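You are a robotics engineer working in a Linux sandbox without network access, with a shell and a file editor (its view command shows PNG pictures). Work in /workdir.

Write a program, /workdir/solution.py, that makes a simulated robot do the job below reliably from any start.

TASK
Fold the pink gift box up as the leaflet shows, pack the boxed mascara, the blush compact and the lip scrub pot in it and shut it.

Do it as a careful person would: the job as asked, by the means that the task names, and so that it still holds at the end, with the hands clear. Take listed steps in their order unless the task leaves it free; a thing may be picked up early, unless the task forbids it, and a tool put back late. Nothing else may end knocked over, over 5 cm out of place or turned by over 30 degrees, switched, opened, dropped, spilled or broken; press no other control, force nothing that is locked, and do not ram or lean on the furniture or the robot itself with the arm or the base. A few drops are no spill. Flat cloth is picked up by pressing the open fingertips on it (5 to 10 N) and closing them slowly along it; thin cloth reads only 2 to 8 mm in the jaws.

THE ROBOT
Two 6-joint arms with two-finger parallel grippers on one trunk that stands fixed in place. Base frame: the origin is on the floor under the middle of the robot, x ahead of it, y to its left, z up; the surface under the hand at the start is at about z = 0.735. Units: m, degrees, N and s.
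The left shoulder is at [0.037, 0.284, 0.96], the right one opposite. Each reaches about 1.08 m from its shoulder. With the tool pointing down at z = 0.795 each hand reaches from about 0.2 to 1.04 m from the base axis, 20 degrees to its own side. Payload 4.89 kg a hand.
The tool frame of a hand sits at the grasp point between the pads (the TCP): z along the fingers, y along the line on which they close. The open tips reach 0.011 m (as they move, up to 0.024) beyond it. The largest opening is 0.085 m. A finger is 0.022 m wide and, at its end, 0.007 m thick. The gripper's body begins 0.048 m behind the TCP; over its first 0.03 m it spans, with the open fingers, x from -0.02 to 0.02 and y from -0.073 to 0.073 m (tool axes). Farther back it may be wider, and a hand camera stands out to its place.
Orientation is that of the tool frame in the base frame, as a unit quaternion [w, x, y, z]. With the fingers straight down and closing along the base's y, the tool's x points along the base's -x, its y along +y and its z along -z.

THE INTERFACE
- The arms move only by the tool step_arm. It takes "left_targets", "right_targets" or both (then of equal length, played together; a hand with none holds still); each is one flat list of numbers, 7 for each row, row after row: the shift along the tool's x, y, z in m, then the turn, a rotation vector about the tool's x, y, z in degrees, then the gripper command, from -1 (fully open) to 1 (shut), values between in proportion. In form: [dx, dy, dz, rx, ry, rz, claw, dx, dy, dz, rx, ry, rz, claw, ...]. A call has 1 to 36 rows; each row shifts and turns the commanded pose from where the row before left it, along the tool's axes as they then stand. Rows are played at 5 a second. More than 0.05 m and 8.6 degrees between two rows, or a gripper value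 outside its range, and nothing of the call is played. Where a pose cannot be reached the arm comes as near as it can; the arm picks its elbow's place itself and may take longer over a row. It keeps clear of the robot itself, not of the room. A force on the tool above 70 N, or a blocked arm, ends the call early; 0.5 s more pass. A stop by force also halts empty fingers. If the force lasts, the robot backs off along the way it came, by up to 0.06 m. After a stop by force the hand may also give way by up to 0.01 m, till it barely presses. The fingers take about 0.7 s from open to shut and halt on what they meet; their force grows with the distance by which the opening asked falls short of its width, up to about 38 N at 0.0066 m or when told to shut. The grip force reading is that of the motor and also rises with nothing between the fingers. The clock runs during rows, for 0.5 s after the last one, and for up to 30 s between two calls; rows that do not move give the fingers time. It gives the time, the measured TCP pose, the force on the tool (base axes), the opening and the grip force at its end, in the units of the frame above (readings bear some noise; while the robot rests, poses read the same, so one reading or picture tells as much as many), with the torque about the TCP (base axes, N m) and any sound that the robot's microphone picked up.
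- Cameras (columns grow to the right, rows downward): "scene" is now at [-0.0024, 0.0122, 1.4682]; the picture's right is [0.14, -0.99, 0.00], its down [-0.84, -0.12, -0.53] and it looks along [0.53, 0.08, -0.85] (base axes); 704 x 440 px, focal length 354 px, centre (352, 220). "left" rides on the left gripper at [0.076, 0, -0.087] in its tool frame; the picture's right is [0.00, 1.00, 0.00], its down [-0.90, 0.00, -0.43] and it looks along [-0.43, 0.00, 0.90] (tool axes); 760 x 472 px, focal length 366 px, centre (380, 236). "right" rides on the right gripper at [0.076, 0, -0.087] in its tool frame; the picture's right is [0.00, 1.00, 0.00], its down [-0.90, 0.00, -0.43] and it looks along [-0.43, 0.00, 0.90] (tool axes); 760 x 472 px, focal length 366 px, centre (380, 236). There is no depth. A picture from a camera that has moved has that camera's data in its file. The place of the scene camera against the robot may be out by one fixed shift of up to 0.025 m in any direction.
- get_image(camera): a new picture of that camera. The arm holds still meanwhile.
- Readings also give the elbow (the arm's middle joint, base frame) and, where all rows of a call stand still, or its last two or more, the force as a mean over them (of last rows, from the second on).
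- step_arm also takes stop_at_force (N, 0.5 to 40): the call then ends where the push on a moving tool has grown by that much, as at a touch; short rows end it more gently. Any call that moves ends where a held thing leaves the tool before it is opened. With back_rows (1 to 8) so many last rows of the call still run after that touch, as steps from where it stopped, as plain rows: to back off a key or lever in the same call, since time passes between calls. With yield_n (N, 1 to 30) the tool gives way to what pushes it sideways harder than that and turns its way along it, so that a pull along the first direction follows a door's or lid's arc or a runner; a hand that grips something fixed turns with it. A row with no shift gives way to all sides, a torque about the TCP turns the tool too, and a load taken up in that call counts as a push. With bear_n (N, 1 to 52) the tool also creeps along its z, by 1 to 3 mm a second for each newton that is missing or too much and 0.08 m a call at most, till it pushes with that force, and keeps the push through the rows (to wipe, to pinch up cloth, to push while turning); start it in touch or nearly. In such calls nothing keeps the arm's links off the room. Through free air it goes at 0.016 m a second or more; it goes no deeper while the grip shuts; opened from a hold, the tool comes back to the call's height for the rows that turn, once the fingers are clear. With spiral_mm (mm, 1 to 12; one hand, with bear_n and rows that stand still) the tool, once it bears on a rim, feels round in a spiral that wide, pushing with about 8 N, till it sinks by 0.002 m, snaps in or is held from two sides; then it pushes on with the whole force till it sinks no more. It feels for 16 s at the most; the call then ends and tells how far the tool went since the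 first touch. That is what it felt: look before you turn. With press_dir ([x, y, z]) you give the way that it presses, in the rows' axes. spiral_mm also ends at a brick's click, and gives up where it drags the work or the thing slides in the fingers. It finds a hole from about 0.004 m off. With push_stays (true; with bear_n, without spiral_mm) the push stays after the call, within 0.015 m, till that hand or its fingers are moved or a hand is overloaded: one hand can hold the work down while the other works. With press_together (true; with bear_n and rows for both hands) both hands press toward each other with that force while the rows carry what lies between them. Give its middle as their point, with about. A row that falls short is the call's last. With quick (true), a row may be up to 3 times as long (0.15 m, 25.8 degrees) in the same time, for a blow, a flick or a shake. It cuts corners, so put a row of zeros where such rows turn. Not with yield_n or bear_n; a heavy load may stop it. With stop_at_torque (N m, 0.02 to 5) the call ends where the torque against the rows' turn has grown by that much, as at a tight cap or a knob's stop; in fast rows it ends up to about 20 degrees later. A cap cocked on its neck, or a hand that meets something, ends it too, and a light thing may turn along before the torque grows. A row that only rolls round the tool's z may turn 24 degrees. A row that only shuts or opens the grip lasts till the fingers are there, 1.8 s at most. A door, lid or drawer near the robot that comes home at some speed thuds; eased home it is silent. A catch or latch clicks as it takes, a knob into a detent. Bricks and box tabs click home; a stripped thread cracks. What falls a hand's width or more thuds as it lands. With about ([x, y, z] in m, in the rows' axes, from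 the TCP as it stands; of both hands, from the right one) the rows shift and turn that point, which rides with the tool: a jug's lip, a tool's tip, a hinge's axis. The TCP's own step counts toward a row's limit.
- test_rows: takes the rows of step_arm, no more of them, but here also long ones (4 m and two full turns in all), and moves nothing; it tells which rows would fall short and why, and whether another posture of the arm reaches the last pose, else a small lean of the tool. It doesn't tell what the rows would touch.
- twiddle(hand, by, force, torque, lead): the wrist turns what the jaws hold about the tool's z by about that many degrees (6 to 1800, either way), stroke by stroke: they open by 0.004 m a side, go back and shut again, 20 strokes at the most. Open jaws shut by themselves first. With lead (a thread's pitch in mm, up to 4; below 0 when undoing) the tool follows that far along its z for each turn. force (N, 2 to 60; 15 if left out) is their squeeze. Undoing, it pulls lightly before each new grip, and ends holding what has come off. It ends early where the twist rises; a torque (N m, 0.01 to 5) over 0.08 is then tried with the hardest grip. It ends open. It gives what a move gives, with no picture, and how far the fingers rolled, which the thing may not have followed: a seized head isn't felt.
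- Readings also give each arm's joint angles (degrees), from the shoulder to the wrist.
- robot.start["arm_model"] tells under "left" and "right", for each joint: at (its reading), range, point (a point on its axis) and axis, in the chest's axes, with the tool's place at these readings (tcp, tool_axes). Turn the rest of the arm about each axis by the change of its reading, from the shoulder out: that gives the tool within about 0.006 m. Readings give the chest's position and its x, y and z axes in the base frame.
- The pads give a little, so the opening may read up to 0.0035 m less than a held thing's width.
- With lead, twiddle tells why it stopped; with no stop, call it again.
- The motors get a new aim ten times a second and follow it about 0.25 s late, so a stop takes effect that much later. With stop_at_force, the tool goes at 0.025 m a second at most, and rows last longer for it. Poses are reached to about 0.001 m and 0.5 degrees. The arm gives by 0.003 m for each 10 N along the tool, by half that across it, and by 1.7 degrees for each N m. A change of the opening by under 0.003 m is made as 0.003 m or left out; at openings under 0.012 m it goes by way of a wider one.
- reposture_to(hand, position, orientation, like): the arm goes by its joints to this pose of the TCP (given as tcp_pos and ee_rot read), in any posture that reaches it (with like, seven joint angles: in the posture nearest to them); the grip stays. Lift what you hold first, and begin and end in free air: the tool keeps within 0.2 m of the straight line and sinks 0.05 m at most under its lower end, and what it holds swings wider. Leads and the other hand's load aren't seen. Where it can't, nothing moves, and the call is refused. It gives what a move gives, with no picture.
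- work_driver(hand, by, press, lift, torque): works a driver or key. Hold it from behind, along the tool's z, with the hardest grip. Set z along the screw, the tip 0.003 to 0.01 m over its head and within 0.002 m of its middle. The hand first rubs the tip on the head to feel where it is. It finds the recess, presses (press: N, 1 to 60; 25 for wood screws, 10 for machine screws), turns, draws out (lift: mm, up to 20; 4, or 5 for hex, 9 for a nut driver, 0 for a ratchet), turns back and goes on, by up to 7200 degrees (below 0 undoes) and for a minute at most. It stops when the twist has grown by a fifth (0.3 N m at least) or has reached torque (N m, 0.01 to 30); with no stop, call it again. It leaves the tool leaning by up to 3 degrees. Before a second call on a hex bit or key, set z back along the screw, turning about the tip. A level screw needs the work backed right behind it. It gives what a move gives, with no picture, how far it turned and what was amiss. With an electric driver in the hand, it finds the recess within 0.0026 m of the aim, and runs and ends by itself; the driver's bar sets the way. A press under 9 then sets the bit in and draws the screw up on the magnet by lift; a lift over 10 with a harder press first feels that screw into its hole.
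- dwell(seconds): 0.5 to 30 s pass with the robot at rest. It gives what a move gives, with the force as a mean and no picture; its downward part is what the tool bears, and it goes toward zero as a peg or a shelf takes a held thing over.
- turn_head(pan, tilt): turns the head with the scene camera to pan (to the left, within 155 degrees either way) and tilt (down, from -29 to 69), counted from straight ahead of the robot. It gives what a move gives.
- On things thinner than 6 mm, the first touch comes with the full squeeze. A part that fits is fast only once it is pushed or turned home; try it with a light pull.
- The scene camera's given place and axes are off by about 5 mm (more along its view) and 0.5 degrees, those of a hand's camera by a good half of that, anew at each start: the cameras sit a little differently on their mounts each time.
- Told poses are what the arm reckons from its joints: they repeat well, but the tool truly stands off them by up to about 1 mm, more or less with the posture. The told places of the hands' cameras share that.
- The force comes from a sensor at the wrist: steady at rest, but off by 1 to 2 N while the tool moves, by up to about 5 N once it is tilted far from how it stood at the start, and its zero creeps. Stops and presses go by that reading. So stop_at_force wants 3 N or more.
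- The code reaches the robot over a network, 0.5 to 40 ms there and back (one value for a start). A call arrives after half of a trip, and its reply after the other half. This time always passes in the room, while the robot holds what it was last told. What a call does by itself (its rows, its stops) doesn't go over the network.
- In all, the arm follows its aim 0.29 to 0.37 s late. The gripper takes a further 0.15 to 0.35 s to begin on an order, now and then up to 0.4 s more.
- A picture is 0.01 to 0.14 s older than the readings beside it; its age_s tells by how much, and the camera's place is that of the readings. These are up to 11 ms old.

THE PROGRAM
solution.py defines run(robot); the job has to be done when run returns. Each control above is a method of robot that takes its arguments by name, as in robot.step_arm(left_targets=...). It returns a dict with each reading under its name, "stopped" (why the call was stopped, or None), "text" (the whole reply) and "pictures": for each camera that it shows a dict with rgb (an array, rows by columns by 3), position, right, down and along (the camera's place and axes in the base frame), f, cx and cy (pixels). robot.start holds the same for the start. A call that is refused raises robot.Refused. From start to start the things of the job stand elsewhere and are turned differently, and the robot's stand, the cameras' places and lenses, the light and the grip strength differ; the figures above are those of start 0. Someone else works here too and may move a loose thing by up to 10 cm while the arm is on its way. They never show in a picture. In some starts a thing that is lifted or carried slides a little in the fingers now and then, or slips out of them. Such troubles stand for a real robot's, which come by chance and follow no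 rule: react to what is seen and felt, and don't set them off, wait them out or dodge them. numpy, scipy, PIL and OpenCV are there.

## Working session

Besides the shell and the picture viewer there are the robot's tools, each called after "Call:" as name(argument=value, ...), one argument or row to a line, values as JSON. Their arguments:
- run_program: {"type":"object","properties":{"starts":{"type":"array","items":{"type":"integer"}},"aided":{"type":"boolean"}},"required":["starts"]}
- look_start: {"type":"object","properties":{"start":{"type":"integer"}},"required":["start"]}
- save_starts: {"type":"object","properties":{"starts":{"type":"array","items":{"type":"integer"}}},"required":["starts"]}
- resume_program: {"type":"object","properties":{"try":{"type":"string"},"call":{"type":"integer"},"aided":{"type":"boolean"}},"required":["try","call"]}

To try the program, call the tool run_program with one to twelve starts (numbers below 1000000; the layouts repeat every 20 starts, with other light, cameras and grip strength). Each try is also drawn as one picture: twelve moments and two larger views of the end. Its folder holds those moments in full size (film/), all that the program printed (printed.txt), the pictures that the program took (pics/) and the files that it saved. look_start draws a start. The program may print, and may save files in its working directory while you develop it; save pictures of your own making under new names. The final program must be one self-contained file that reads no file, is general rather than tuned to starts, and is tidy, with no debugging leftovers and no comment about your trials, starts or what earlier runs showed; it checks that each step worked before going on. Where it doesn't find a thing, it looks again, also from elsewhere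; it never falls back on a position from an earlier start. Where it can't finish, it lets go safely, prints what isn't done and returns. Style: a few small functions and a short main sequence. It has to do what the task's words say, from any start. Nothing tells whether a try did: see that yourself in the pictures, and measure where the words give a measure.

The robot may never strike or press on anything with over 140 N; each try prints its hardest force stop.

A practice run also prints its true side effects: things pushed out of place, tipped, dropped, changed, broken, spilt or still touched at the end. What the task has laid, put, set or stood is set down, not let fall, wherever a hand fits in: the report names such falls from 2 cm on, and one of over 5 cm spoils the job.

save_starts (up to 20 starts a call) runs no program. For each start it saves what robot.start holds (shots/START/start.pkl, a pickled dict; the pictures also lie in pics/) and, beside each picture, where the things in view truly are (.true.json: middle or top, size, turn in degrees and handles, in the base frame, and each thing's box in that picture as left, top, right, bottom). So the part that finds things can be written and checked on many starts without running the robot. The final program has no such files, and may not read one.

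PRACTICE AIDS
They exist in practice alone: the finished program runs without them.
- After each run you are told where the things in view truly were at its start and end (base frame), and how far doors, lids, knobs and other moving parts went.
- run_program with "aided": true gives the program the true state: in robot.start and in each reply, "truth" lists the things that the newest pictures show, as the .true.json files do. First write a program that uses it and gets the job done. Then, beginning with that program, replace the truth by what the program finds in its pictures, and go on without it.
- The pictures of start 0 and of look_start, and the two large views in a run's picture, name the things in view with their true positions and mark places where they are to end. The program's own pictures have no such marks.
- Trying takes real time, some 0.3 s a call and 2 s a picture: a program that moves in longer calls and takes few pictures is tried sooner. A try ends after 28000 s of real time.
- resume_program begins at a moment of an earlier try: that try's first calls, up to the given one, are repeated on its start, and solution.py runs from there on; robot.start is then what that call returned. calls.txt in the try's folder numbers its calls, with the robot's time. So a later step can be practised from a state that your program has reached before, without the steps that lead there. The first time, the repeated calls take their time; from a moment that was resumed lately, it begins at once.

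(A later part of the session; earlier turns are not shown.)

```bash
        into_tool = frame.axes.T @ self.axes
        rows = [[*shift @ into_tool, 0, 0, 0, claw(self.opening)] for shift in shifts]
        self.pressing = True
        self.play(rows, bear_n=force, press_dir=(direction @ into_tool).tolist(), push_stays=True)
        self.tip = self.measured()[0]

    def back_off(self, frame, by, step=0.008):
        """Leave what is being pressed and take the bearings anew in free air."""
        self.shift(frame, by, step=step)
        self.pressing = False
        self.sync()

    def rise(self, height=0.11):
        if self.pressing:
            self.back_off(ROOM, 0.022 * Z)
        if self.tip[2] < TABLE + height - 0.002:
            self.shift(ROOM, (TABLE + height - self.tip[2]) * Z)

    def view(self):
        self.wait(0.5)
        self.sync()
        return View(self.robot.get_image(camera=self.name)["pictures"][self.name], self.camera)


def in_reach(frame, paths):
    """Whether the hands can follow their paths together; the first stop of each only leads there."""
    rows = {hand: hand.rows(frame, path, 10, 360)[0] for hand, path in paths.items()}
    count = max(map(len, rows.values()))
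    targets = {f"{hand.name}_targets": np.ravel(own + [[0] * 6 + own[-1][6:]] * (count - len(own))).tolist()
               for hand, own in rows.items()}
    text = next(iter(paths)).robot.test_rows(**targets)["text"]
    return all(number == "1" for number in re.findall(r"row (\d+):", text))
E
cat > src/d_job.py <<'E'


# ---------------------------------------------------------------- finding, placing and holding the box

SLIDE_LEFT, SLIDE_RIGHT = Stop(vec(0, 0.14, CARD), FROM_BACK), Stop(vec(0, -0.005, CARD), FROM_FRONT)


def above(stop, height=0.11):
    return stop._replace(tip=vec(*stop.tip[:2], height))


class Job:
    """The two hands, the box and what stands round it."""

    def __init__(self, robot):
        self.robot, self.left, self.right = robot, Hand(robot, "left"), Hand(robot, "right")
        self.box, self.around, self.places = Box(0.45, 0.2, 0), None, {}

    def other(self, hand):
        return self.right if hand is self.left else self.left

    def park(self, hand):
        hand.rise(0.16)
        aside = 0.32 if hand is self.left else -0.32
        hand.move(ROOM, Stop(vec(0.43, self.box.pose[1] + aside, 0.24), UPRIGHT))

    def look(self, hand, stop, unsure=None):
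        """Update the box from a picture; where it is not as expected, search for it from higher up."""
        hand.move(self.box, stop)
        view = hand.view()
        for _ in range(3):
            known = Box(*self.box.pose, self.box.angles)
            if unsure:
                scan_angle(self.box, view, unsure)
            fit_box(self.box, [view])
            if agreement(view, self.box) > 0.6:
                return
            self.box.put(*known.pose)
            self.box.angles = known.angles
            hand.rise(0.25)
            view = hand.view()
            search_box(self.box, view, self.box.pose[2] + np.arange(-45, 46, 5))
        raise Trouble("the box is not to be seen as it should be")

    def shortfall(self, frame, rim, tips):
        """By how much the card or the fingertips would come too near to other things or the table's edge."""
        rim, tips = frame.world(rim), frame.world(tips)
        return max(0, 0.02 - self.around.clearance(rim).min(), 0.04 - self.around.clearance(tips).min(),
                   self.around.edge + 0.025 - tips[:, 0].min())

    def room_for(self, paths, yaw=0.0, ways=1):
        """The nearest place for the box at which the hands can follow their paths, or None if it lies well."""
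        box, rim = self.box, self.box.rim()
        tips = [stop.tip for path in paths.values() for stop in path if stop.tip[2] < 0.06]

        def reachable(x, y, yaw, spare):
            return in_reach(Frame(x - spare, y + spare, yaw), paths)

        def lack(place):
            turn = wrap(place[2] - box.pose[2])
            steps = np.linspace([*place[:2], box.pose[2] + turn], box.pose, ways, endpoint=False)
            return max(self.shortfall(Frame(*step), rim, tips) for step in steps)
        if abs(wrap(box.pose[2] - yaw)) < 6 and lack(box.pose) < 0.006 and reachable(*box.pose, 0.004):
            return None
        places = [(x, y, yaw) for x in np.arange(0.33, 0.6, 0.01) for y in np.arange(-0.06, 0.34, 0.02)]
        lacks, too_near = {place: lack(place) for place in places}, {}
        for place in sorted(places, key=lambda place: np.hypot(*(place - box.pose)[:2]) + 15 * lacks[place]):
            if lacks[place] < 0.02 and place[0] > too_near.get(place[1], 0):
                if reachable(*place, 0.008):
                    return Frame(*place)
                too_near[place[1]] = place[0]
        raise Trouble("there is no room to work on the box")

    def hold(self, hand, grip, force):
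        hand.rise()
        hand.move(self.box, above(grip), above(grip, grip.tip[2] + 0.009))
        hand.press(self.box, -Z, force)

    def slide(self, goal):
        """Press on the card with both hands and slide it to the goal."""
        box, turn = self.box, wrap(goal.pose[2] - self.box.pose[2])
        grips = dict(zip((self.left, self.right), slide_grips(box, goal)))
        for hand in grips:
            hand.rise()
        for hand, grip in grips.items():
            self.hold(hand, grip, 8)
        count = int(max(np.hypot(*(goal.pose - box.pose)[:2]) / 0.006, abs(turn) / 2.5)) + 1
        frames = [Frame(*pose) for pose in np.linspace(box.pose, [*goal.pose[:2], box.pose[2] + turn], count + 1)[1:]]
        targets = {}
        for hand in grips:
            tip, axes = box.local(hand.tip), box.axes.T @ hand.axes
            stops = [Stop(ROOM.local(frame.world(tip)), frame.axes @ axes) for frame in frames]
            targets[hand], (hand.tip, hand.axes, _) = hand.rows(ROOM, stops, 1, 90)
        for first in range(0, count, 36):
            reply = self.robot.step_arm(bear_n=8, **{f"{hand.name}_targets": np.ravel(rows[first:first + 36]).tolist()
                                                     for hand, rows in targets.items()})
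            for hand in grips:
                hand.take(reply)
        box.put(*goal.pose)
        for hand in grips:
            hand.rise()

    def secure(self, holder, grip, path, force=35):
        """Have the box held at the grip, at a place where the other hand can follow the path, and seen by it."""
        worker = self.other(holder)
        for _ in range(5):
            held = holder.pressing and np.linalg.norm(holder.where(self.box) - grip.tip) < 0.012
            if not held:
                holder.rise()
                holder.move(self.box, above(grip))
            self.look(worker, path[0])
            goal = self.room_for({holder: [above(grip), grip], worker: path})
            if goal:
                self.slide(goal)
            elif held and np.linalg.norm(holder.where(self.box) - grip.tip) < 0.012:
                return
            else:
                self.hold(holder, grip, force)
        raise Trouble("the box could not be held in place")


def slide_grips(box, goal):
    """Where the left and right hand press on the card, so that they lie side by side half way to the goal."""
    across = rotation(Z, -box.pose[2] - wrap(goal.pose[2] - box.pose[2]) / 2)
    middle = (SLIDE_LEFT.tip + SLIDE_RIGHT.tip) / 2
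    return [Stop(middle + across @ (grip.tip - middle), across @ grip.axes) for grip in (SLIDE_LEFT, SLIDE_RIGHT)]


def survey(job):
    """Find the blank, learn each camera's mount from it and map what stands round it."""
    hands, views = (job.left, job.right), []
    for hand, y in zip(hands, (0.28, -0.22)):
        hand.move(ROOM, Stop(vec(0.41, hand.tip[1], hand.tip[2] - TABLE)), Stop(vec(0.41, y, 0.42), UPRIGHT))
    overviews = {hand: hand.view() for hand in hands}
    view = overviews[job.left]
    for y in (0.1, 0.45, None):
        job.box.put(0.45, view.place()[0][1], 0)
        if search_box(job.box, view, range(0, 360, 5)) > 0.6:
            break
        if y is None:
            raise Trouble("the flat box was not found")
        job.left.move(ROOM, Stop(vec(0.41, y, 0.42)))
        view = overviews[job.left] = job.left.view()
    fit_box(job.box, [view])
    for hand in hands:
        job.park(job.other(hand))
        views += calibrate(job, hand)
    job.around = Surroundings(views + list(overviews.values()))
    job.places = {item.name: job.around.tray for item in ITEMS}


def calibrate(job, hand):
    """Look at the flat blank from several sides and fit the camera's mount to all of these views."""
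    for _ in range(3):
        centre, views = Frame(min(job.box.pose[0], 0.46), job.box.pose[1]), []
        for x, y, z, heading in ((0, -0.1, 0.22, 180), (0, -0.03, 0.19, 270), (0, 0.05, 0.13, 180), (0, 0.03, 0.19, 90), (0, 0, 0.26, 180)):
            hand.move(centre, Stop(vec(x, y, z), attitude(heading)))
            views.append(hand.view())
        fit_box(job.box, views, hand.camera)
        if min(agreement(view, job.box) for view in views) > 0.75:
            return views
        hand.camera.mount = np.zeros(6)
        search_box(job.box, views[-1], job.box.pose[2] + np.arange(-45, 46, 5))
    raise Trouble("the pictures of the flat box do not agree")


def turn_blank(job):
    """Turn the blank in steps until its lid lies to the left."""
    for _ in range(8):
        yaw = job.box.pose[2]
        if abs(yaw) < 20:
            return
        yaw -= np.clip(yaw, -38, 38)
        grips = slide_grips(job.box, Frame(0, 0, yaw))
        job.slide(job.room_for({hand: [above(grip), grip] for hand, grip in zip((job.left, job.right), grips)}, yaw, 4))
        job.park(job.left)
        job.look(job.right, Stop(vec(0, 0.03, 0.24), job.box.axes.T @ UPRIGHT))
    raise Trouble("the blank could not be turned")
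E
cat > src/e_steps.py <<'E'


# ---------------------------------------------------------------- folding

ON_BASE, ON_BASE_ASIDE = Stop(vec(0, 0.02, CARD), FROM_BACK), Stop(vec(0, 0.035, CARD), attitude(180, (90, 30)))
ON_LID, ON_LID_ASIDE = Stop(vec(0, 0.2, CARD), FROM_BACK), Stop(vec(0, 0.2, CARD), attitude(180, (90, 25), (0, 8)))
ON_LID_FROM_FRONT = Stop(vec(0, 0.165, CARD), FROM_FRONT)
ON_WALL = Stop(vec(0, -0.066, 0.053), attitude(-90, (-90, 12)))

SEE_BASE, SEE_LID = Stop(vec(0, -0.09, 0.14), FROM_FRONT), Stop(vec(0, 0.07, 0.14), FROM_FRONT)
SEE_FRONT, SEE_FLAP = Stop(vec(0.01, -0.11, 0.16), UPRIGHT), Stop(vec(0.01, 0.27, 0.16), UPRIGHT)


def until(job, what, done, attempt, tries=4):
    """Repeat an attempt, backing off after any trouble, until the check passes."""
    for _ in range(tries):
        try:
            attempt()
            if done():
                return
        except Trouble as trouble:
            print(f"{what}: {trouble}")
            for hand in (job.left, job.right):
                hand.rise()
    raise Trouble(f"{what} did not work")


def pry(hand, box, hinge, out, length, axes):
    """Push on the edge of a flat panel and lift it by friction."""
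    edge = hinge + out * (length + 0.0115)
    hand.move(box, Stop(edge + 0.1 * Z, axes), Stop(edge + 0.008 * Z))
    if not hand.move(box, Stop(edge - 0.003 * Z), step=0.0007, stop_at_force=3):
        raise Trouble("the table was not felt beside the card")
    hand.shift(box, -0.004 * out - 0.0003 * Z, step=0.001)

    def on_edge():
        return np.linalg.norm(hand.where(box) - hinge - 0.0065 * out) > length - 0.008
    for _ in range(3):
        hand.press(box, -out, 13, np.zeros((3, 3)))
        if hand.force(box) @ out > 8.5 or not on_edge():
            break
    for angle in range(0, 48, 12):
        if on_edge():
            arc = [length * swing(out, Z, angle + 3 * k) for k in range(5)]
            hand.press(box, -swing(out, Z, angle + 4), 13, np.diff(arc, axis=0))
    hand.back_off(box, 0.025 * out, 0.006)
    hand.rise()


def over_fold_path(part, axes, aside, radius, end):
    """The fingertip's way from under a raised edge to a deep fold, and back out: three lists of stops."""
    scale, floor = part.length / 0.0495, girth(axes, Z) + 0.001

    def at(out, up, share=1):
        return Stop(part.hinge + part.out * out + Z * (floor + up) + aside * share, axes)

    def on(angle):
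        c, s = cos_sin(angle)
        return at(radius * c + 0.0015 * s + 0.0065, radius * s - 0.0015 * c + 0.0005)
    approach = [at(part.length + 0.02, 0.09, 0), at(part.length + 0.02, 0.03, 0), at(part.length + 0.016, 0, 0)]
    lift = [at(0.0125 + out * scale, up * scale, share) for out, up, share in
            ((0.045, 0.001, 0), (0.038, 0.016, 0), (0.025, 0.027, 0.5), (0.008, 0.03, 1), (0, 0.03, 1))]
    return approach, lift + [on(110), on(130)], [on(140), on(end)], [on(angle) for angle in (140, 110, 90, 75)] + [at(0.03, 0.04)]


def over_fold(hand, box, path):
    """Fold a panel far beyond upright and hold it there, so that it springs back to stand."""
    approach, lift, deep, back = path
    hand.move(box, *approach, step=0.02)
    hand.move(box, *lift, step=0.005)
    hand.move(box, *deep, step=0.002)
    hand.wait(8)
    hand.move(box, *back, step=0.006)
    hand.rise()


def lift_edge(job, holder, grip, see, name, axes, path=()):
    """Pry a flat panel up far enough for a fingertip to get under its edge."""
    box, worker, part = job.box, job.other(holder), PANELS[name]
    hinge, length = (vec(0, -0.119, 0), 0.052) if name == "inner wall" else (part.hinge, part.length)
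    path = [see, Stop(hinge + part.out * (length + 0.02), axes), *path]

    def attempt():
        job.secure(holder, grip, path)
        pry(worker, box, hinge, part.out, length, axes)
        box.expect({"wall top": 12, name: 14} if name == "inner wall" else {name: 25})
        job.look(worker, see, name)
    until(job, f"lifting the {name}", lambda: box.angles[name] + box.angles[part.parent] > 15, attempt)


def stand_up(job, holder, grip, see, name, path, expected, least):
    """Over-fold a lifted panel until it stands at no less than the least angle."""
    box, worker = job.box, job.other(holder)

    def attempt():
        if box.angles[name] < 12:
            lift_edge(job, holder, grip, see, name, path[0][0].axes)
        job.secure(holder, grip, [see, *path[0], *path[2]])
        over_fold(worker, box, path)
        box.expect(expected)
        job.look(worker, see, name)
    until(job, f"folding the {name}", lambda: box.angles[name] > least, attempt)


def fold_sides(job):
    for side in ("left", "right"):
        name = f"{side} side"
        path = over_fold_path(PANELS[name], FROM_FRONT, -0.03 * Y, 0.03, 167)
        expected = {name: 89, f"{side} front ear": -30, f"{side} back ear": -30}
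        stand_up(job, job.left, ON_BASE, SEE_BASE, name, path, expected, 84)


def ear_stop(sx, sy, angle, gap=0.0, up=0.0):
    """The fingertip low behind an ear that stands at an angle."""
    c, s = cos_sin(angle)
    along, normal = vec(-sx * s, sy * c, 0), vec(sx * c, sy * s, 0)
    heading, lean = (180, 25) if sy < 0 else (270 - sx * (90 - max(angle, 0)), 9 * max(s, 0))
    axes = attitude(heading, (90 * sy, lean), (0, sx * min(0, 14 * c)))
    height = 0.007 + up + girth(axes, Z) + np.interp(angle, [0, 45, 90, 150], [0, 0.003, 0.002, 0])
    return Stop(vec(sx * 0.084, sy * 0.0633, height) + 0.044 * along + normal * (0.0015 + girth(axes, normal) + gap), axes)


def fold_ear(job, sx, sy):
    box, hand, name = job.box, job.right, f"{'left' if sx < 0 else 'right'} {'front' if sy < 0 else 'back'} ear"
    grip, force, see = (ON_BASE, 35, SEE_BASE) if sy < 0 else (ON_LID_ASIDE, 25, Stop(vec(0, 0, 0.14), FROM_FRONT))
    approach = [ear_stop(sx, sy, -42, 0.008, 0.08), ear_stop(sx, sy, -42, 0.008)]
    sweep = [ear_stop(sx, sy, angle) for angle in np.linspace(-28, 154, 17)]
    back = [ear_stop(sx, sy, angle) for angle in (134, 114, 94, 74)] + [ear_stop(sx, sy, 74, 0.004, 0.07)]

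    def attempt():
        job.secure(job.left, grip, [see, *approach, *sweep[::2]], force)
        hand.move(box, *approach, step=0.025)
        hand.move(box, *sweep, step=0.008)
        hand.wait(7)
        hand.move(box, *back, step=0.015)
        box.expect({name: 88})
        job.look(hand, see, name)
    until(job, f"folding the {name}", lambda: box.angles[name] > 75, attempt)


def fold_ears(job):
    for sx, sy in ((1, -1), (-1, -1), (-1, 1), (1, 1)):
        fold_ear(job, sx, sy)


def square_side(job, sx):
    """Push a side upright, as the front wall only rolls over ears that stand square."""
    axes = attitude(180, (-90, 20))
    outside_wall = Stop(vec(sx * 0.112, -0.02, 0.036), axes)
    job.secure(job.left, ON_BASE_ASIDE, [SEE_FRONT, outside_wall])
    job.right.move(job.box, above(outside_wall), outside_wall, step=0.025)
    job.right.move(job.box, Stop(vec(sx * 0.0955, -0.02, 0.036)), step=0.003)
    job.right.move(job.box, outside_wall, step=0.004)
    job.right.rise()


# The way that rolls the front wall over the ears and squeezes it: y, z, lean and opening.
ROLL = [Stop(vec(0, y, z), attitude(180, (-90, lean)), opening) for y, z, lean, opening in (
    (-0.190, 0.0350, 20, 0), (-0.188, 0.0035, 20, 0), (-0.172, 0.0035, 20, 0), (-0.162, 0.018, 20, 0),
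    (-0.151, 0.0380, 20, 0), (-0.130, 0.0620, 25, 0), (-0.099, 0.0710, 32, 0.02), (-0.076, 0.061, 35, 0.036),
    (-0.057, 0.0466, 30, 0.040), (-0.0497, 0.0355, 20, 0.039), (-0.052, 0.0285, 12, 0.0325),
    (-0.055, 0.0235, 8, 0.026), (-0.0585, 0.020, 3, 0.0185), (-0.0595, 0.0205, 3, 0.004),
    (-0.0605, 0.0210, 9, 0.004), (-0.0615, 0.0205, 0, 0.004))]


def roll_wall(job):
    box, hand = job.box, job.right
    for sx, name in ((1, "right side"), (-1, "left side")):
        if box.angles[name] < 88:
            square_side(job, sx)
    if box.angles["wall top"] + box.angles["inner wall"] < 15:
        lift_edge(job, job.left, ON_BASE_ASIDE, SEE_FRONT, "inner wall", UPRIGHT, ROLL)
    job.secure(job.left, ON_BASE_ASIDE, [SEE_FRONT, *ROLL])
    hand.move(box, above(ROLL[0]), ROLL[0], step=0.02)
    try:
        for stop in ROLL[1:] if box.angles["front wall"] < 30 else ROLL[5:]:
            for _ in range(3):
                with suppress(Slipped):
                    hand.move(box, stop, step=0.004, turn=2)
                    break
            if np.linalg.norm(hand.force(box)) > 28:
                raise Trouble("the front wall jams")
    finally:
        hand.move(box, Stop(box.local(hand.tip), None, 0.035), Stop(box.local(hand.tip) + 0.08 * Z, None, 0.035), step=0.015)
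        box.expect({"front wall": 89, "wall top": 78, "inner wall": 101})
        job.look(hand, SEE_FRONT, "front wall")
    if box.angles["front wall"] > 80:
        job.hold(hand, Stop(vec(0, -0.061, 0.053), UPRIGHT), 5)
        hand.press(box, -Z, 25, np.zeros((10, 3)))
        hand.rise()


def fold_front_wall(job):
    job.right.heard = ""
    until(job, "locking the front wall", lambda: "click" in job.right.heard and job.box.angles["front wall"] > 80, lambda: roll_wall(job))
    square = ("front wall", "wall top", "inner wall", "left side", "right side", "left front ear", "right front ear")
    job.box.expect(dict.fromkeys(square, 90.0), loose=False)


def flap_grip(wall, flap, opening=0.0, along=0.026):
    """The fingers on the flap's faces, with the back wall and flap at the given angles."""
    tip = vec(0, 0.0666, CARD / 2) + 0.1724 * swing(Y, Z, wall) + along * swing(Y, Z, wall + flap)
    return Stop(tip, attitude(180, (-90, wall + flap - 90)), opening)


def pinch(hand, box, grip):
    hand.move(box, grip._replace(opening=0.015), grip, grip, grip, grip)
    if not 0.001 < hand.read("gripper_width") < 0.006:
        hand.move(box, grip._replace(opening=0.03))
        raise Trouble("the flap is not between the fingers")


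def fold_back_wall(job):
    """Raise the back wall by the flap, then lay the lid down again to fold its wings and flap on the table."""
    box, hand = job.box, job.left
    lift_edge(job, job.right, ON_LID_FROM_FRONT, SEE_FLAP, "flap", UPRIGHT)
    approach = [Stop(vec(0, y, z), attitude(180, (90, 55)), 0.03) for y, z in ((0.285, 0.1), (0.285, 0.021), (0.258, 0.021))]
    up = [flap_grip(*angles) for angles in ((20, 25), (33, 20), (45, 15), (58, 10), (70, 5), (84, 3), (97, 0))]
    down = [flap_grip(*angles) for angles in ((80, 5), (65, 10), (50, 15), (35, 20), (20, 30), (10, 35), (0, 40))]

    def attempt():
        job.secure(job.right, ON_WALL, [SEE_FLAP, *approach, *up], 25)
        hand.move(box, *approach, step=0.012)
        pinch(hand, box, flap_grip(1, 34))
        hand.move(box, *up, up[-1], up[-1], *down, step=0.012)
        hand.wait(3)
        job.right.rise()
        job.hold(job.right, ON_LID_FROM_FRONT, 35)
        hand.move(box, *[flap_grip(0, 45, 0.02)] * 3, flap_grip(0, 45, 0.02, 0.06), step=0.012)
        hand.rise()
    until(job, "raising the back wall", lambda: True, attempt)


def fold_lid_parts(job):
    path = over_fold_path(PANELS["flap"], UPRIGHT, 0 * X, 0.026, 147)
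    stand_up(job, job.right, ON_LID_FROM_FRONT, SEE_FLAP, "flap", path, {"flap": 84}, 79)
    job.right.rise()
    job.right.move(job.box, SEE_LID)
    for name in ("left wing", "right wing"):
        path = over_fold_path(PANELS[name], FROM_FRONT, -0.01 * Y, 0.026, 172)
        stand_up(job, job.left, ON_LID, SEE_LID, name, path, {name: 98}, 90)


def lid_stop(wall, lid, lean, along=0.1, gap=0.0):
    """The fingertip on the lid's outer face, with the back wall and lid at the given angles."""
    axes, normal = attitude(180, (90, lean)), swing(Y, Z, wall + lid - 90)
    on_lid = vec(0, 0.0666, CARD / 2) + 0.049 * swing(Y, Z, wall) + along * swing(Y, Z, wall + lid)
    return Stop(on_lid + normal * (CARD / 2 + girth(axes, normal) + gap), axes)


LID_UP = [lid_stop(*key) for key in ((20, 0, 50, 0.108), (35, 0, 50, 0.108), (60, 0, 40, 0.105), (90, 0, 35, 0.105), (90, 10, 35))]
LID_OVER = [lid_stop(90, lid, lean) for lid, lean in ((25, 35), (40, 40), (50, 40))]
LID_IN = [lid_stop(90, lid, 40) for lid in (55, 60, 65, 70, 74, 78, 81)]
SEE_OPEN_LID = Stop(vec(0.01, 0.27, 0.22), attitude(180, (90, 20)))


def stand_back_wall(job):
    """Lift the lid by its flap, get a fingertip under it and push the back wall up."""
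    box, hand = job.box, job.left
    under = [Stop(vec(0, y, z), attitude(180, (90, lean))) for y, z, lean in ((0.27, 0.13, 20), (0.27, 0.05, 50), (0.25, 0.012, 50), (0.225, 0.012, 50))]
    lifts = [flap_grip(wall, flap, 0, 0.018) for wall, flap in ((10, 85), (20, 85), (30, 85), (42, 85))]

    def attempt():
        job.secure(job.right, ON_WALL, [SEE_FLAP, *lifts, *under, *LID_UP, *LID_OVER, *LID_IN], 25)
        hand.move(box, flap_grip(0, 88, 0.03, 0.08), flap_grip(0, 88, 0.03, 0.018), step=0.02)
        pinch(hand, box, flap_grip(0, 88, 0, 0.018))
        hand.move(box, *lifts, step=0.008)
        hand.wait(3)
        hand.move(box, *[flap_grip(wall, 90, 0, 0.018) for wall in (30, 22, 14)], step=0.008)
        hand.move(box, *[flap_grip(14, 90, 0.02, 0.018)] * 3, flap_grip(14, 90, 0.02, 0.06), step=0.01)
        hand.move(box, *under, step=0.015)
        hand.move(box, *LID_UP, step=0.008)
        hand.wait(5)
        hand.move(box, *[lid_stop(wall, 0, 45, 0.105) for wall in (80, 65, 50, 40)], Stop(vec(0, 0.27, 0.1)), step=0.012)
        box.expect({"back wall": 50, "lid": 8})
        job.look(hand, SEE_OPEN_LID, "back wall")
    until(job, "standing the back wall", lambda: box.angles["back wall"] > 35, attempt)


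# ---------------------------------------------------------------- packing

def locate(job, item):
    """Look for an item where it was last, then over the tray, the box and the table between them."""
    hand, tray, box = job.right, job.around.tray, job.box
    allowed = outside(job.around.leaflet.local(PLAN), LEAFLET + (0.005, 0.06)) > 0
    spots = [job.places[item.name].origin, tray.origin, box.origin, (tray.origin + box.origin) / 2, tray.origin - 0.15 * Y]
    for spot, height in zip(spots, (0.2, 0.26, 0.26, 0.26, 0.26)):
        hand.move(ROOM, Stop(vec(np.clip(spot[0] + 0.02, 0.37, 0.45 if height > 0.22 else 0.7), spot[1], height), UPRIGHT))
        view = hand.view()
        for other in ITEMS:
            place = find_item(other, view, allowed)
            job.places[other.name] = place or job.places[other.name]
            if other is item:
                found = place
        if found:
            return found
    raise Trouble(f"the {item.name} was not found")


def is_packed(box, item, place):
    """Whether the item lies in the box, out of the way of the wings and flap."""
    ends = box.local(place.world(vec((1, 1, 0), (1, -1, 0), (-1, 1, 0), (-1, -1, 0)) * (*(item.half - item.corner), 0)))
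    return np.all(outside(ends - 0.005 * Y, vec(0.071, 0.055)) < -item.corner)


def grasps(job, item, place):
    """Ways to take the item, best first: its frame, turned as the fingers meet it, and their lean."""
    width = item.half[1] + 0.012
    pads = vec(*[(x, y, 0) for x in (-0.011, 0, 0.011) for y in (-width, width)])

    def cost(way):
        frame, lean = way
        tips = frame.world(pads)
        gaps = [outside(job.places[other.name].local(tips), other.half, other.corner) for other in ITEMS if other is not item]
        gaps += [abs(outside(job.around.tray.local(tips), TRAY)), abs(outside(job.box.local(tips), vec(0.084, 0.063))) - 0.01]
        return 10000 * max(0, 0.014 - np.min(gaps)) + abs(wrap(frame.pose[2] - 200)) + 10 * abs(lean)
    yaws = range(0, 360, 15) if item.corner else (place.pose[2], place.pose[2] + 180)
    return sorted([(Frame(*place.pose[:2], yaw), lean) for yaw in yaws for lean in (0, 12, -12, 22, -22)], key=cost)


def carry(job, item, place):
    """Take the item with a light grip and set it down on the floor of the box."""
    hand, goal = job.right, Frame(*job.box.world((*item.goal, 0))[:2], job.box.pose[2] + item.heading)
    width = 2 * item.half[1]
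    for frame, lean in grasps(job, item, place):
        axes = attitude(0, (0, lean))
        grip = Stop(Z * (0.011 + girth(axes, Z) / 2), axes, width + 0.014)
        if all(in_reach(end, {hand: [above(grip), grip, above(grip)]}) for end in (frame, goal)):
            break
    else:
        raise Trouble(f"the {item.name} is out of reach")
    hand.move(frame, above(grip), above(grip, 0.04))
    if hand.move(frame, grip, step=0.004, stop_at_force=4):
        raise Trouble(f"the fingers met something over the {item.name}")
    grip = grip._replace(opening=width - 0.003)
    try:
        hand.move(frame, grip, grip, grip, grip, grip)
        if hand.read("grasp_force") < 6:
            raise Trouble(f"the {item.name} is not between the fingers")
        hand.move(frame, above(grip, 0.085), step=0.015)
        hand.move(goal, above(grip, 0.085), step=0.02)
        hand.move(goal, above(grip, 0.032), step=0.012)
        hand.move(goal, above(grip, grip.tip[2] - 0.005), step=0.001, stop_at_force=3)
        job.places[item.name] = goal
    finally:
        loosened = Stop(ROOM.local(hand.tip), None, width + 0.007)
        hand.move(ROOM, loosened, loosened, loosened, loosened)
        hand.shift(ROOM, 0.04 * Z, step=0.012)
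        hand.rise(0.15)


def pack(job):
    job.right.rise()
    for item in ITEMS:
        def attempt():
            job.look(job.right, Stop(vec(0, -0.08, 0.18), ON_WALL.axes))
            place = locate(job, item)
            if not is_packed(job.box, item, place):
                carry(job, item, place)
        until(job, f"packing the {item.name}", lambda: is_packed(job.box, item, locate(job, item)), attempt, 5)


# ---------------------------------------------------------------- shutting

def shut(job):
    """Bring the lid over while the right fingertip holds the box and guides the flap in, then press it home."""
    box, left, right = job.box, job.left, job.right
    job.look(right, above(ON_WALL, 0.13))
    job.hold(right, ON_WALL, 25)
    job.look(left, SEE_OPEN_LID)
    left.move(box, Stop(vec(0, 0.27, 0.1), LID_UP[1].axes), lid_stop(35, 0, 50, 0.108), step=0.02)
    left.move(box, *LID_UP[2:], *LID_OVER, step=0.008)
    for stop in LID_IN:
        left.move(box, stop, step=0.003, stop_at_force=14)
    right.back_off(box, 0.009 * Z, 0.003)
    backstop = attitude(-90, (-90, 25))
    right.move(box, Stop(vec(0, -0.088, 0.06), backstop), Stop(vec(0, -0.088, 0.035)), Stop(vec(0, -0.079, 0.035)), step=0.01)
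    left.press(box, -Z, 8, np.zeros((14, 3)))
    left.press(box, -Z, 8, [-0.001 * Y] * 12)
    left.wait(8)
    left.back_off(box, 0.012 * Z, 0.001)
    right.shift(box, vec(0, -0.03, 0.03))
    left.rise(0.16)
    box.expect({"back wall": 88, "lid": 90, "flap": 88, "left wing": 95, "right wing": 95})
    job.park(left)
    job.look(right, SEE_BASE, "lid")


STEPS = (("finding the box", survey), ("turning the blank", turn_blank), ("the sides", fold_sides), ("the ears", fold_ears),
         ("the front wall", fold_front_wall), ("the back wall", fold_back_wall), ("the wings and flap", fold_lid_parts),
         ("standing the lid up", stand_back_wall), ("packing", pack), ("shutting the lid", shut))


def run(robot):
    job = Job(robot)
    for number, (_, step) in enumerate(STEPS):
        try:
            step(job)
        except (Trouble, robot.Refused) as trouble:
            print(f"Stopped: {trouble}. Not done: {', '.join(name for name, _ in STEPS[number:])}.")
            break
    for hand in (job.left, job.right):
        with suppress(Trouble, robot.Refused):
            hand.rise(0.16)
E
cat > src/z_dev.py <<'E'


# ================================================================ DEV ONLY
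import sys, pickle, time, traceback
sys.path.insert(0, '/workdir')
import lib as _lib, dev as _dev
_SH = {k: v for k, v in _lib.SHORT.items()}; _SH.update({'flap': 'FL', 'left wing': 'LW', 'right wing': 'RW'})
_LOG = []
def log(*a):
    _LOG.append(' '.join(str(x) for x in a)); open('log.txt', 'w').write('\n'.join(_LOG) + '\n')
class Spy:
    def __init__(s, r, n=0): s._r = r; s.start = r.start; s.Refused = r.Refused; s.n = n; s.truth = r.start.get('truth'); s.clock = 0; s.tests = 0; s.seen = set()
    def __getattr__(s, k):
        f = getattr(s._r, k)
        def g(**kw):
            r = f(**kw); s.n += 1
            if k == 'test_rows': s.tests += 1; s.test = r['text']; return r
            if 'truth' in r: s.truth = r['truth']
            s.clock = r.get('clock', s.clock)
            if k != 'get_image':
                if r['stopped'] and 'as much as was asked' not in r['stopped']: log(f'   #{s.n} !', r['stopped'][:150])
                for l in _lib.extra(r):
                    if l not in s.seen or 'heard' in l: s.seen.add(l); log(f'   #{s.n} >', l[:250])
            return r
        return g
def _state(job, keys=None):
    r = job.robot
    if not r.truth: return ''
    t = _lib.truth({'truth': r.truth}); s = ''
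    if 'pink gift box' in t:
        F = _dev.true_frame({'truth': r.truth}); d = (job.box.origin - F.o) @ job.box.axes * 1000
        s = f"err({d[0]:.1f},{d[1]:.1f},{wrap(job.box.pose[2]-F.yaw):.1f})"
    return s + ''.join(f" {_SH[k]}={job.box.angles[k]:.0f}/{t[_SH[k]]:.0f}" if _SH[k] in t else f" {_SH[k]}={job.box.angles[k]:.0f}" for k in sorted(keys or job.box.loose))
_agree = agreement; _last = {}
def agreement(view, box):
    a = _agree(view, box); _last['a'] = a; _last['n'] = len(confirmed(view, box)[1])
    if a < 0.6: log('   low agreement', round(a, 2), _last['n'], box.pose.round(3))
    return a
_look = Job.look
def look(job, hand, stop, unsure=None):
    before = (job.box.pose.copy(), dict(job.box.angles), set(job.box.loose))
    try: _look(job, hand, stop, unsure)
    finally:
        _looks.append(dict(n=job.robot.n, hand=hand.name, before=before, after=(job.box.pose.copy(), dict(job.box.angles)), unsure=unsure, mount=hand.camera.mount, colour=hand.camera.table_colour, truth=job.robot.truth)); pickle.dump(_looks, open('looks.pkl', 'wb'))
    log(f" #{job.robot.n} {job.robot.clock:.0f}s look {hand.name[0]} {unsure or ''} ({job.box.pose[0]:.3f},{job.box.pose[1]:.3f},{job.box.pose[2]:.1f}) a={_last['a']:.2f}/{_last['n']}", _state(job))
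Job.look = look; _looks = []
_slide = Job.slide
def slide(job, goal):
    log(f' #{job.robot.n} slide', job.box.pose.round(3), '->', goal.pose.round(3), 'tests', job.robot.tests); _slide(job, goal)
Job.slide = slide
_find = find_item
def find_item(item, view, allowed):
    p = _find(item, view, allowed); t = _lib.truth({'truth': _job[0].robot.truth or []}).get(item.name)
    if p is None and t or p is not None and (not t or np.linalg.norm((p.origin - t['centre'])[:2]) > 0.004): log(f'  #{_job[0].robot.n} item', item.name, p and p.pose.round(3), t and t['centre'])
    return p
def _trace(name):
    f = getattr(Hand, name)
    def g(h, *a, **k):
        try: return f(h, *a, **k)
        finally:
            if VERBOSE:
                job = _job[0]; t = _lib.truth({'truth': job.robot.truth or []})
                log(f"      #{job.robot.n} {h.name[0]} {name} {(h.where(job.box)*1000).round(1)} F{h.force(job.box).round(1)} w{h.read('gripper_width')} g{h.read('grasp_force')}", ' '.join(f'{k}={t[k]:.0f}' for k in _SH.values() if k in t and abs(t[k] - _seen.get(k, 0)) > 1.5 and not _seen.update({k: t[k]})))
    setattr(Hand, name, g)
_seen = {}
for _n in ('move', 'press', 'wait'): _trace(_n)
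_job = []
def _dump(job):
    a = job.around
    return dict(box=(job.box.pose, job.box.angles, job.box.loose), around=a and (a.tray.pose, a.leaflet.pose, a.edge), places={k: v.pose for k, v in job.places.items()},
                hands=[(h.tip, h.axes, h.opening, h.pressing, h.camera.mount, h.camera.table_colour) for h in (job.left, job.right)], n=job.robot.n)
def _load(job, d):
    job.box.put(*d['box'][0]); job.box.angles, job.box.loose = d['box'][1:]
    job.around = a = Surroundings.__new__(Surroundings); a.tray, a.leaflet, a.edge = Frame(*d['around'][0]), Frame(*d['around'][1]), d['around'][2]
    job.places = {k: Frame(*v) for k, v in d['places'].items()}; job.robot.n = d['n']
    for h, v in zip((job.left, job.right), d['hands']): h.tip, h.axes, h.opening, h.pressing, h.camera.mount, h.camera.table_colour = v
def run(robot):
    job = Job(Spy(robot)); _job[:] = [job]; first = 0; t0 = time.time(); states = {}
    if RESUME: first = RESUME[1]; states = pickle.load(open(f'/workdir/runs/{RESUME[0]}/states.pkl', 'rb')); _load(job, states[first])
    for k in range(first, min(LAST + 1, len(STEPS))):
        states[k] = pickle.loads(pickle.dumps(_dump(job))); pickle.dump(states, open('states.pkl', 'wb'))
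        log(f'== {k} {STEPS[k][0]} #{job.robot.n} {job.robot.clock:.0f}s real {time.time()-t0:.0f}s')
        try: STEPS[k][1](job)
        except Exception as e:
            log(traceback.format_exc()[-900:], getattr(job.robot, 'test', '')[:400] if 'test' in job.robot.__dict__ else ''); print('FAILED in', k, repr(e)[:200]); break
        if k == 0: a = job.around; log(' tray', a.tray.pose.round(3), 'leaflet', a.leaflet.pose.round(3), 'edge', round(a.edge, 3), job.box.pose.round(3), _state(job), *[h.camera.mount.round(3) for h in (job.left, job.right)])
    else:
        states[k + 1] = _dump(job); pickle.dump(states, open('states.pkl', 'wb'))
    log(f'== end #{job.robot.n} {job.robot.clock:.0f}s real {time.time()-t0:.0f}s', _state(job))
E
cat > build.py <<'E'
import sys,glob
mode=sys.argv[1]; opt=dict(a.split('=') for a in sys.argv[2:])
s=''.join(open(f).read() for f in sorted(glob.glob('/workdir/src/[a-y]_*.py')))
if mode=='dev':
    res=opt.get('resume'); res=(res.split(':')[0],int(res.split(':')[1])) if res else None
    s+=f"\n\nVERBOSE={int(opt.get('v',0))}; LAST={int(opt.get('last',99))}; RESUME={res!r}\n"+open('/workdir/src/z_dev.py').read()
    if res:
        import pickle; print('resume at call',pickle.load(open(f'/workdir/runs/{res[0]}/states.pkl','rb'))[res[1]]['n'])
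compile(s,'solution.py','exec'); open('/workdir/solution.py','w').write(s); print(len(s.split('\n')),'lines')
E
python build.py dev v=1 last=4 && python -c "
import solution as S, numpy as np, lib, dev
print(np.allclose(S.attitude(-90,(-90,22)),dev.pose(-90,(-90,22))),np.allclose(S.attitude(180,(90,25),(0,8)),dev.pose(180,(90,25),(0,8))), S.tip_depth(0),dev.tipz(0))"
```

```text
1222 lines
True True 0.0235167807552994 0.0235167807552994
```

```bash
cd /workdir; ls; wc -l src/*.py solution.py
```

```text
__pycache__
build.py
dev.py
grip.pkl
gripview.py
layouts.py
lib.py
mos.py
ops.py
pics
reachmap.py
rect.py
runs
shots
solution.py
src
start0
t.py
v
vis.py
   160 src/a_geometry.py
   257 src/b_seeing.py
   130 src/c_hand.py
   178 src/d_job.py
   404 src/e_steps.py
    89 src/z_dev.py
  1221 solution.py
  2439 total
```

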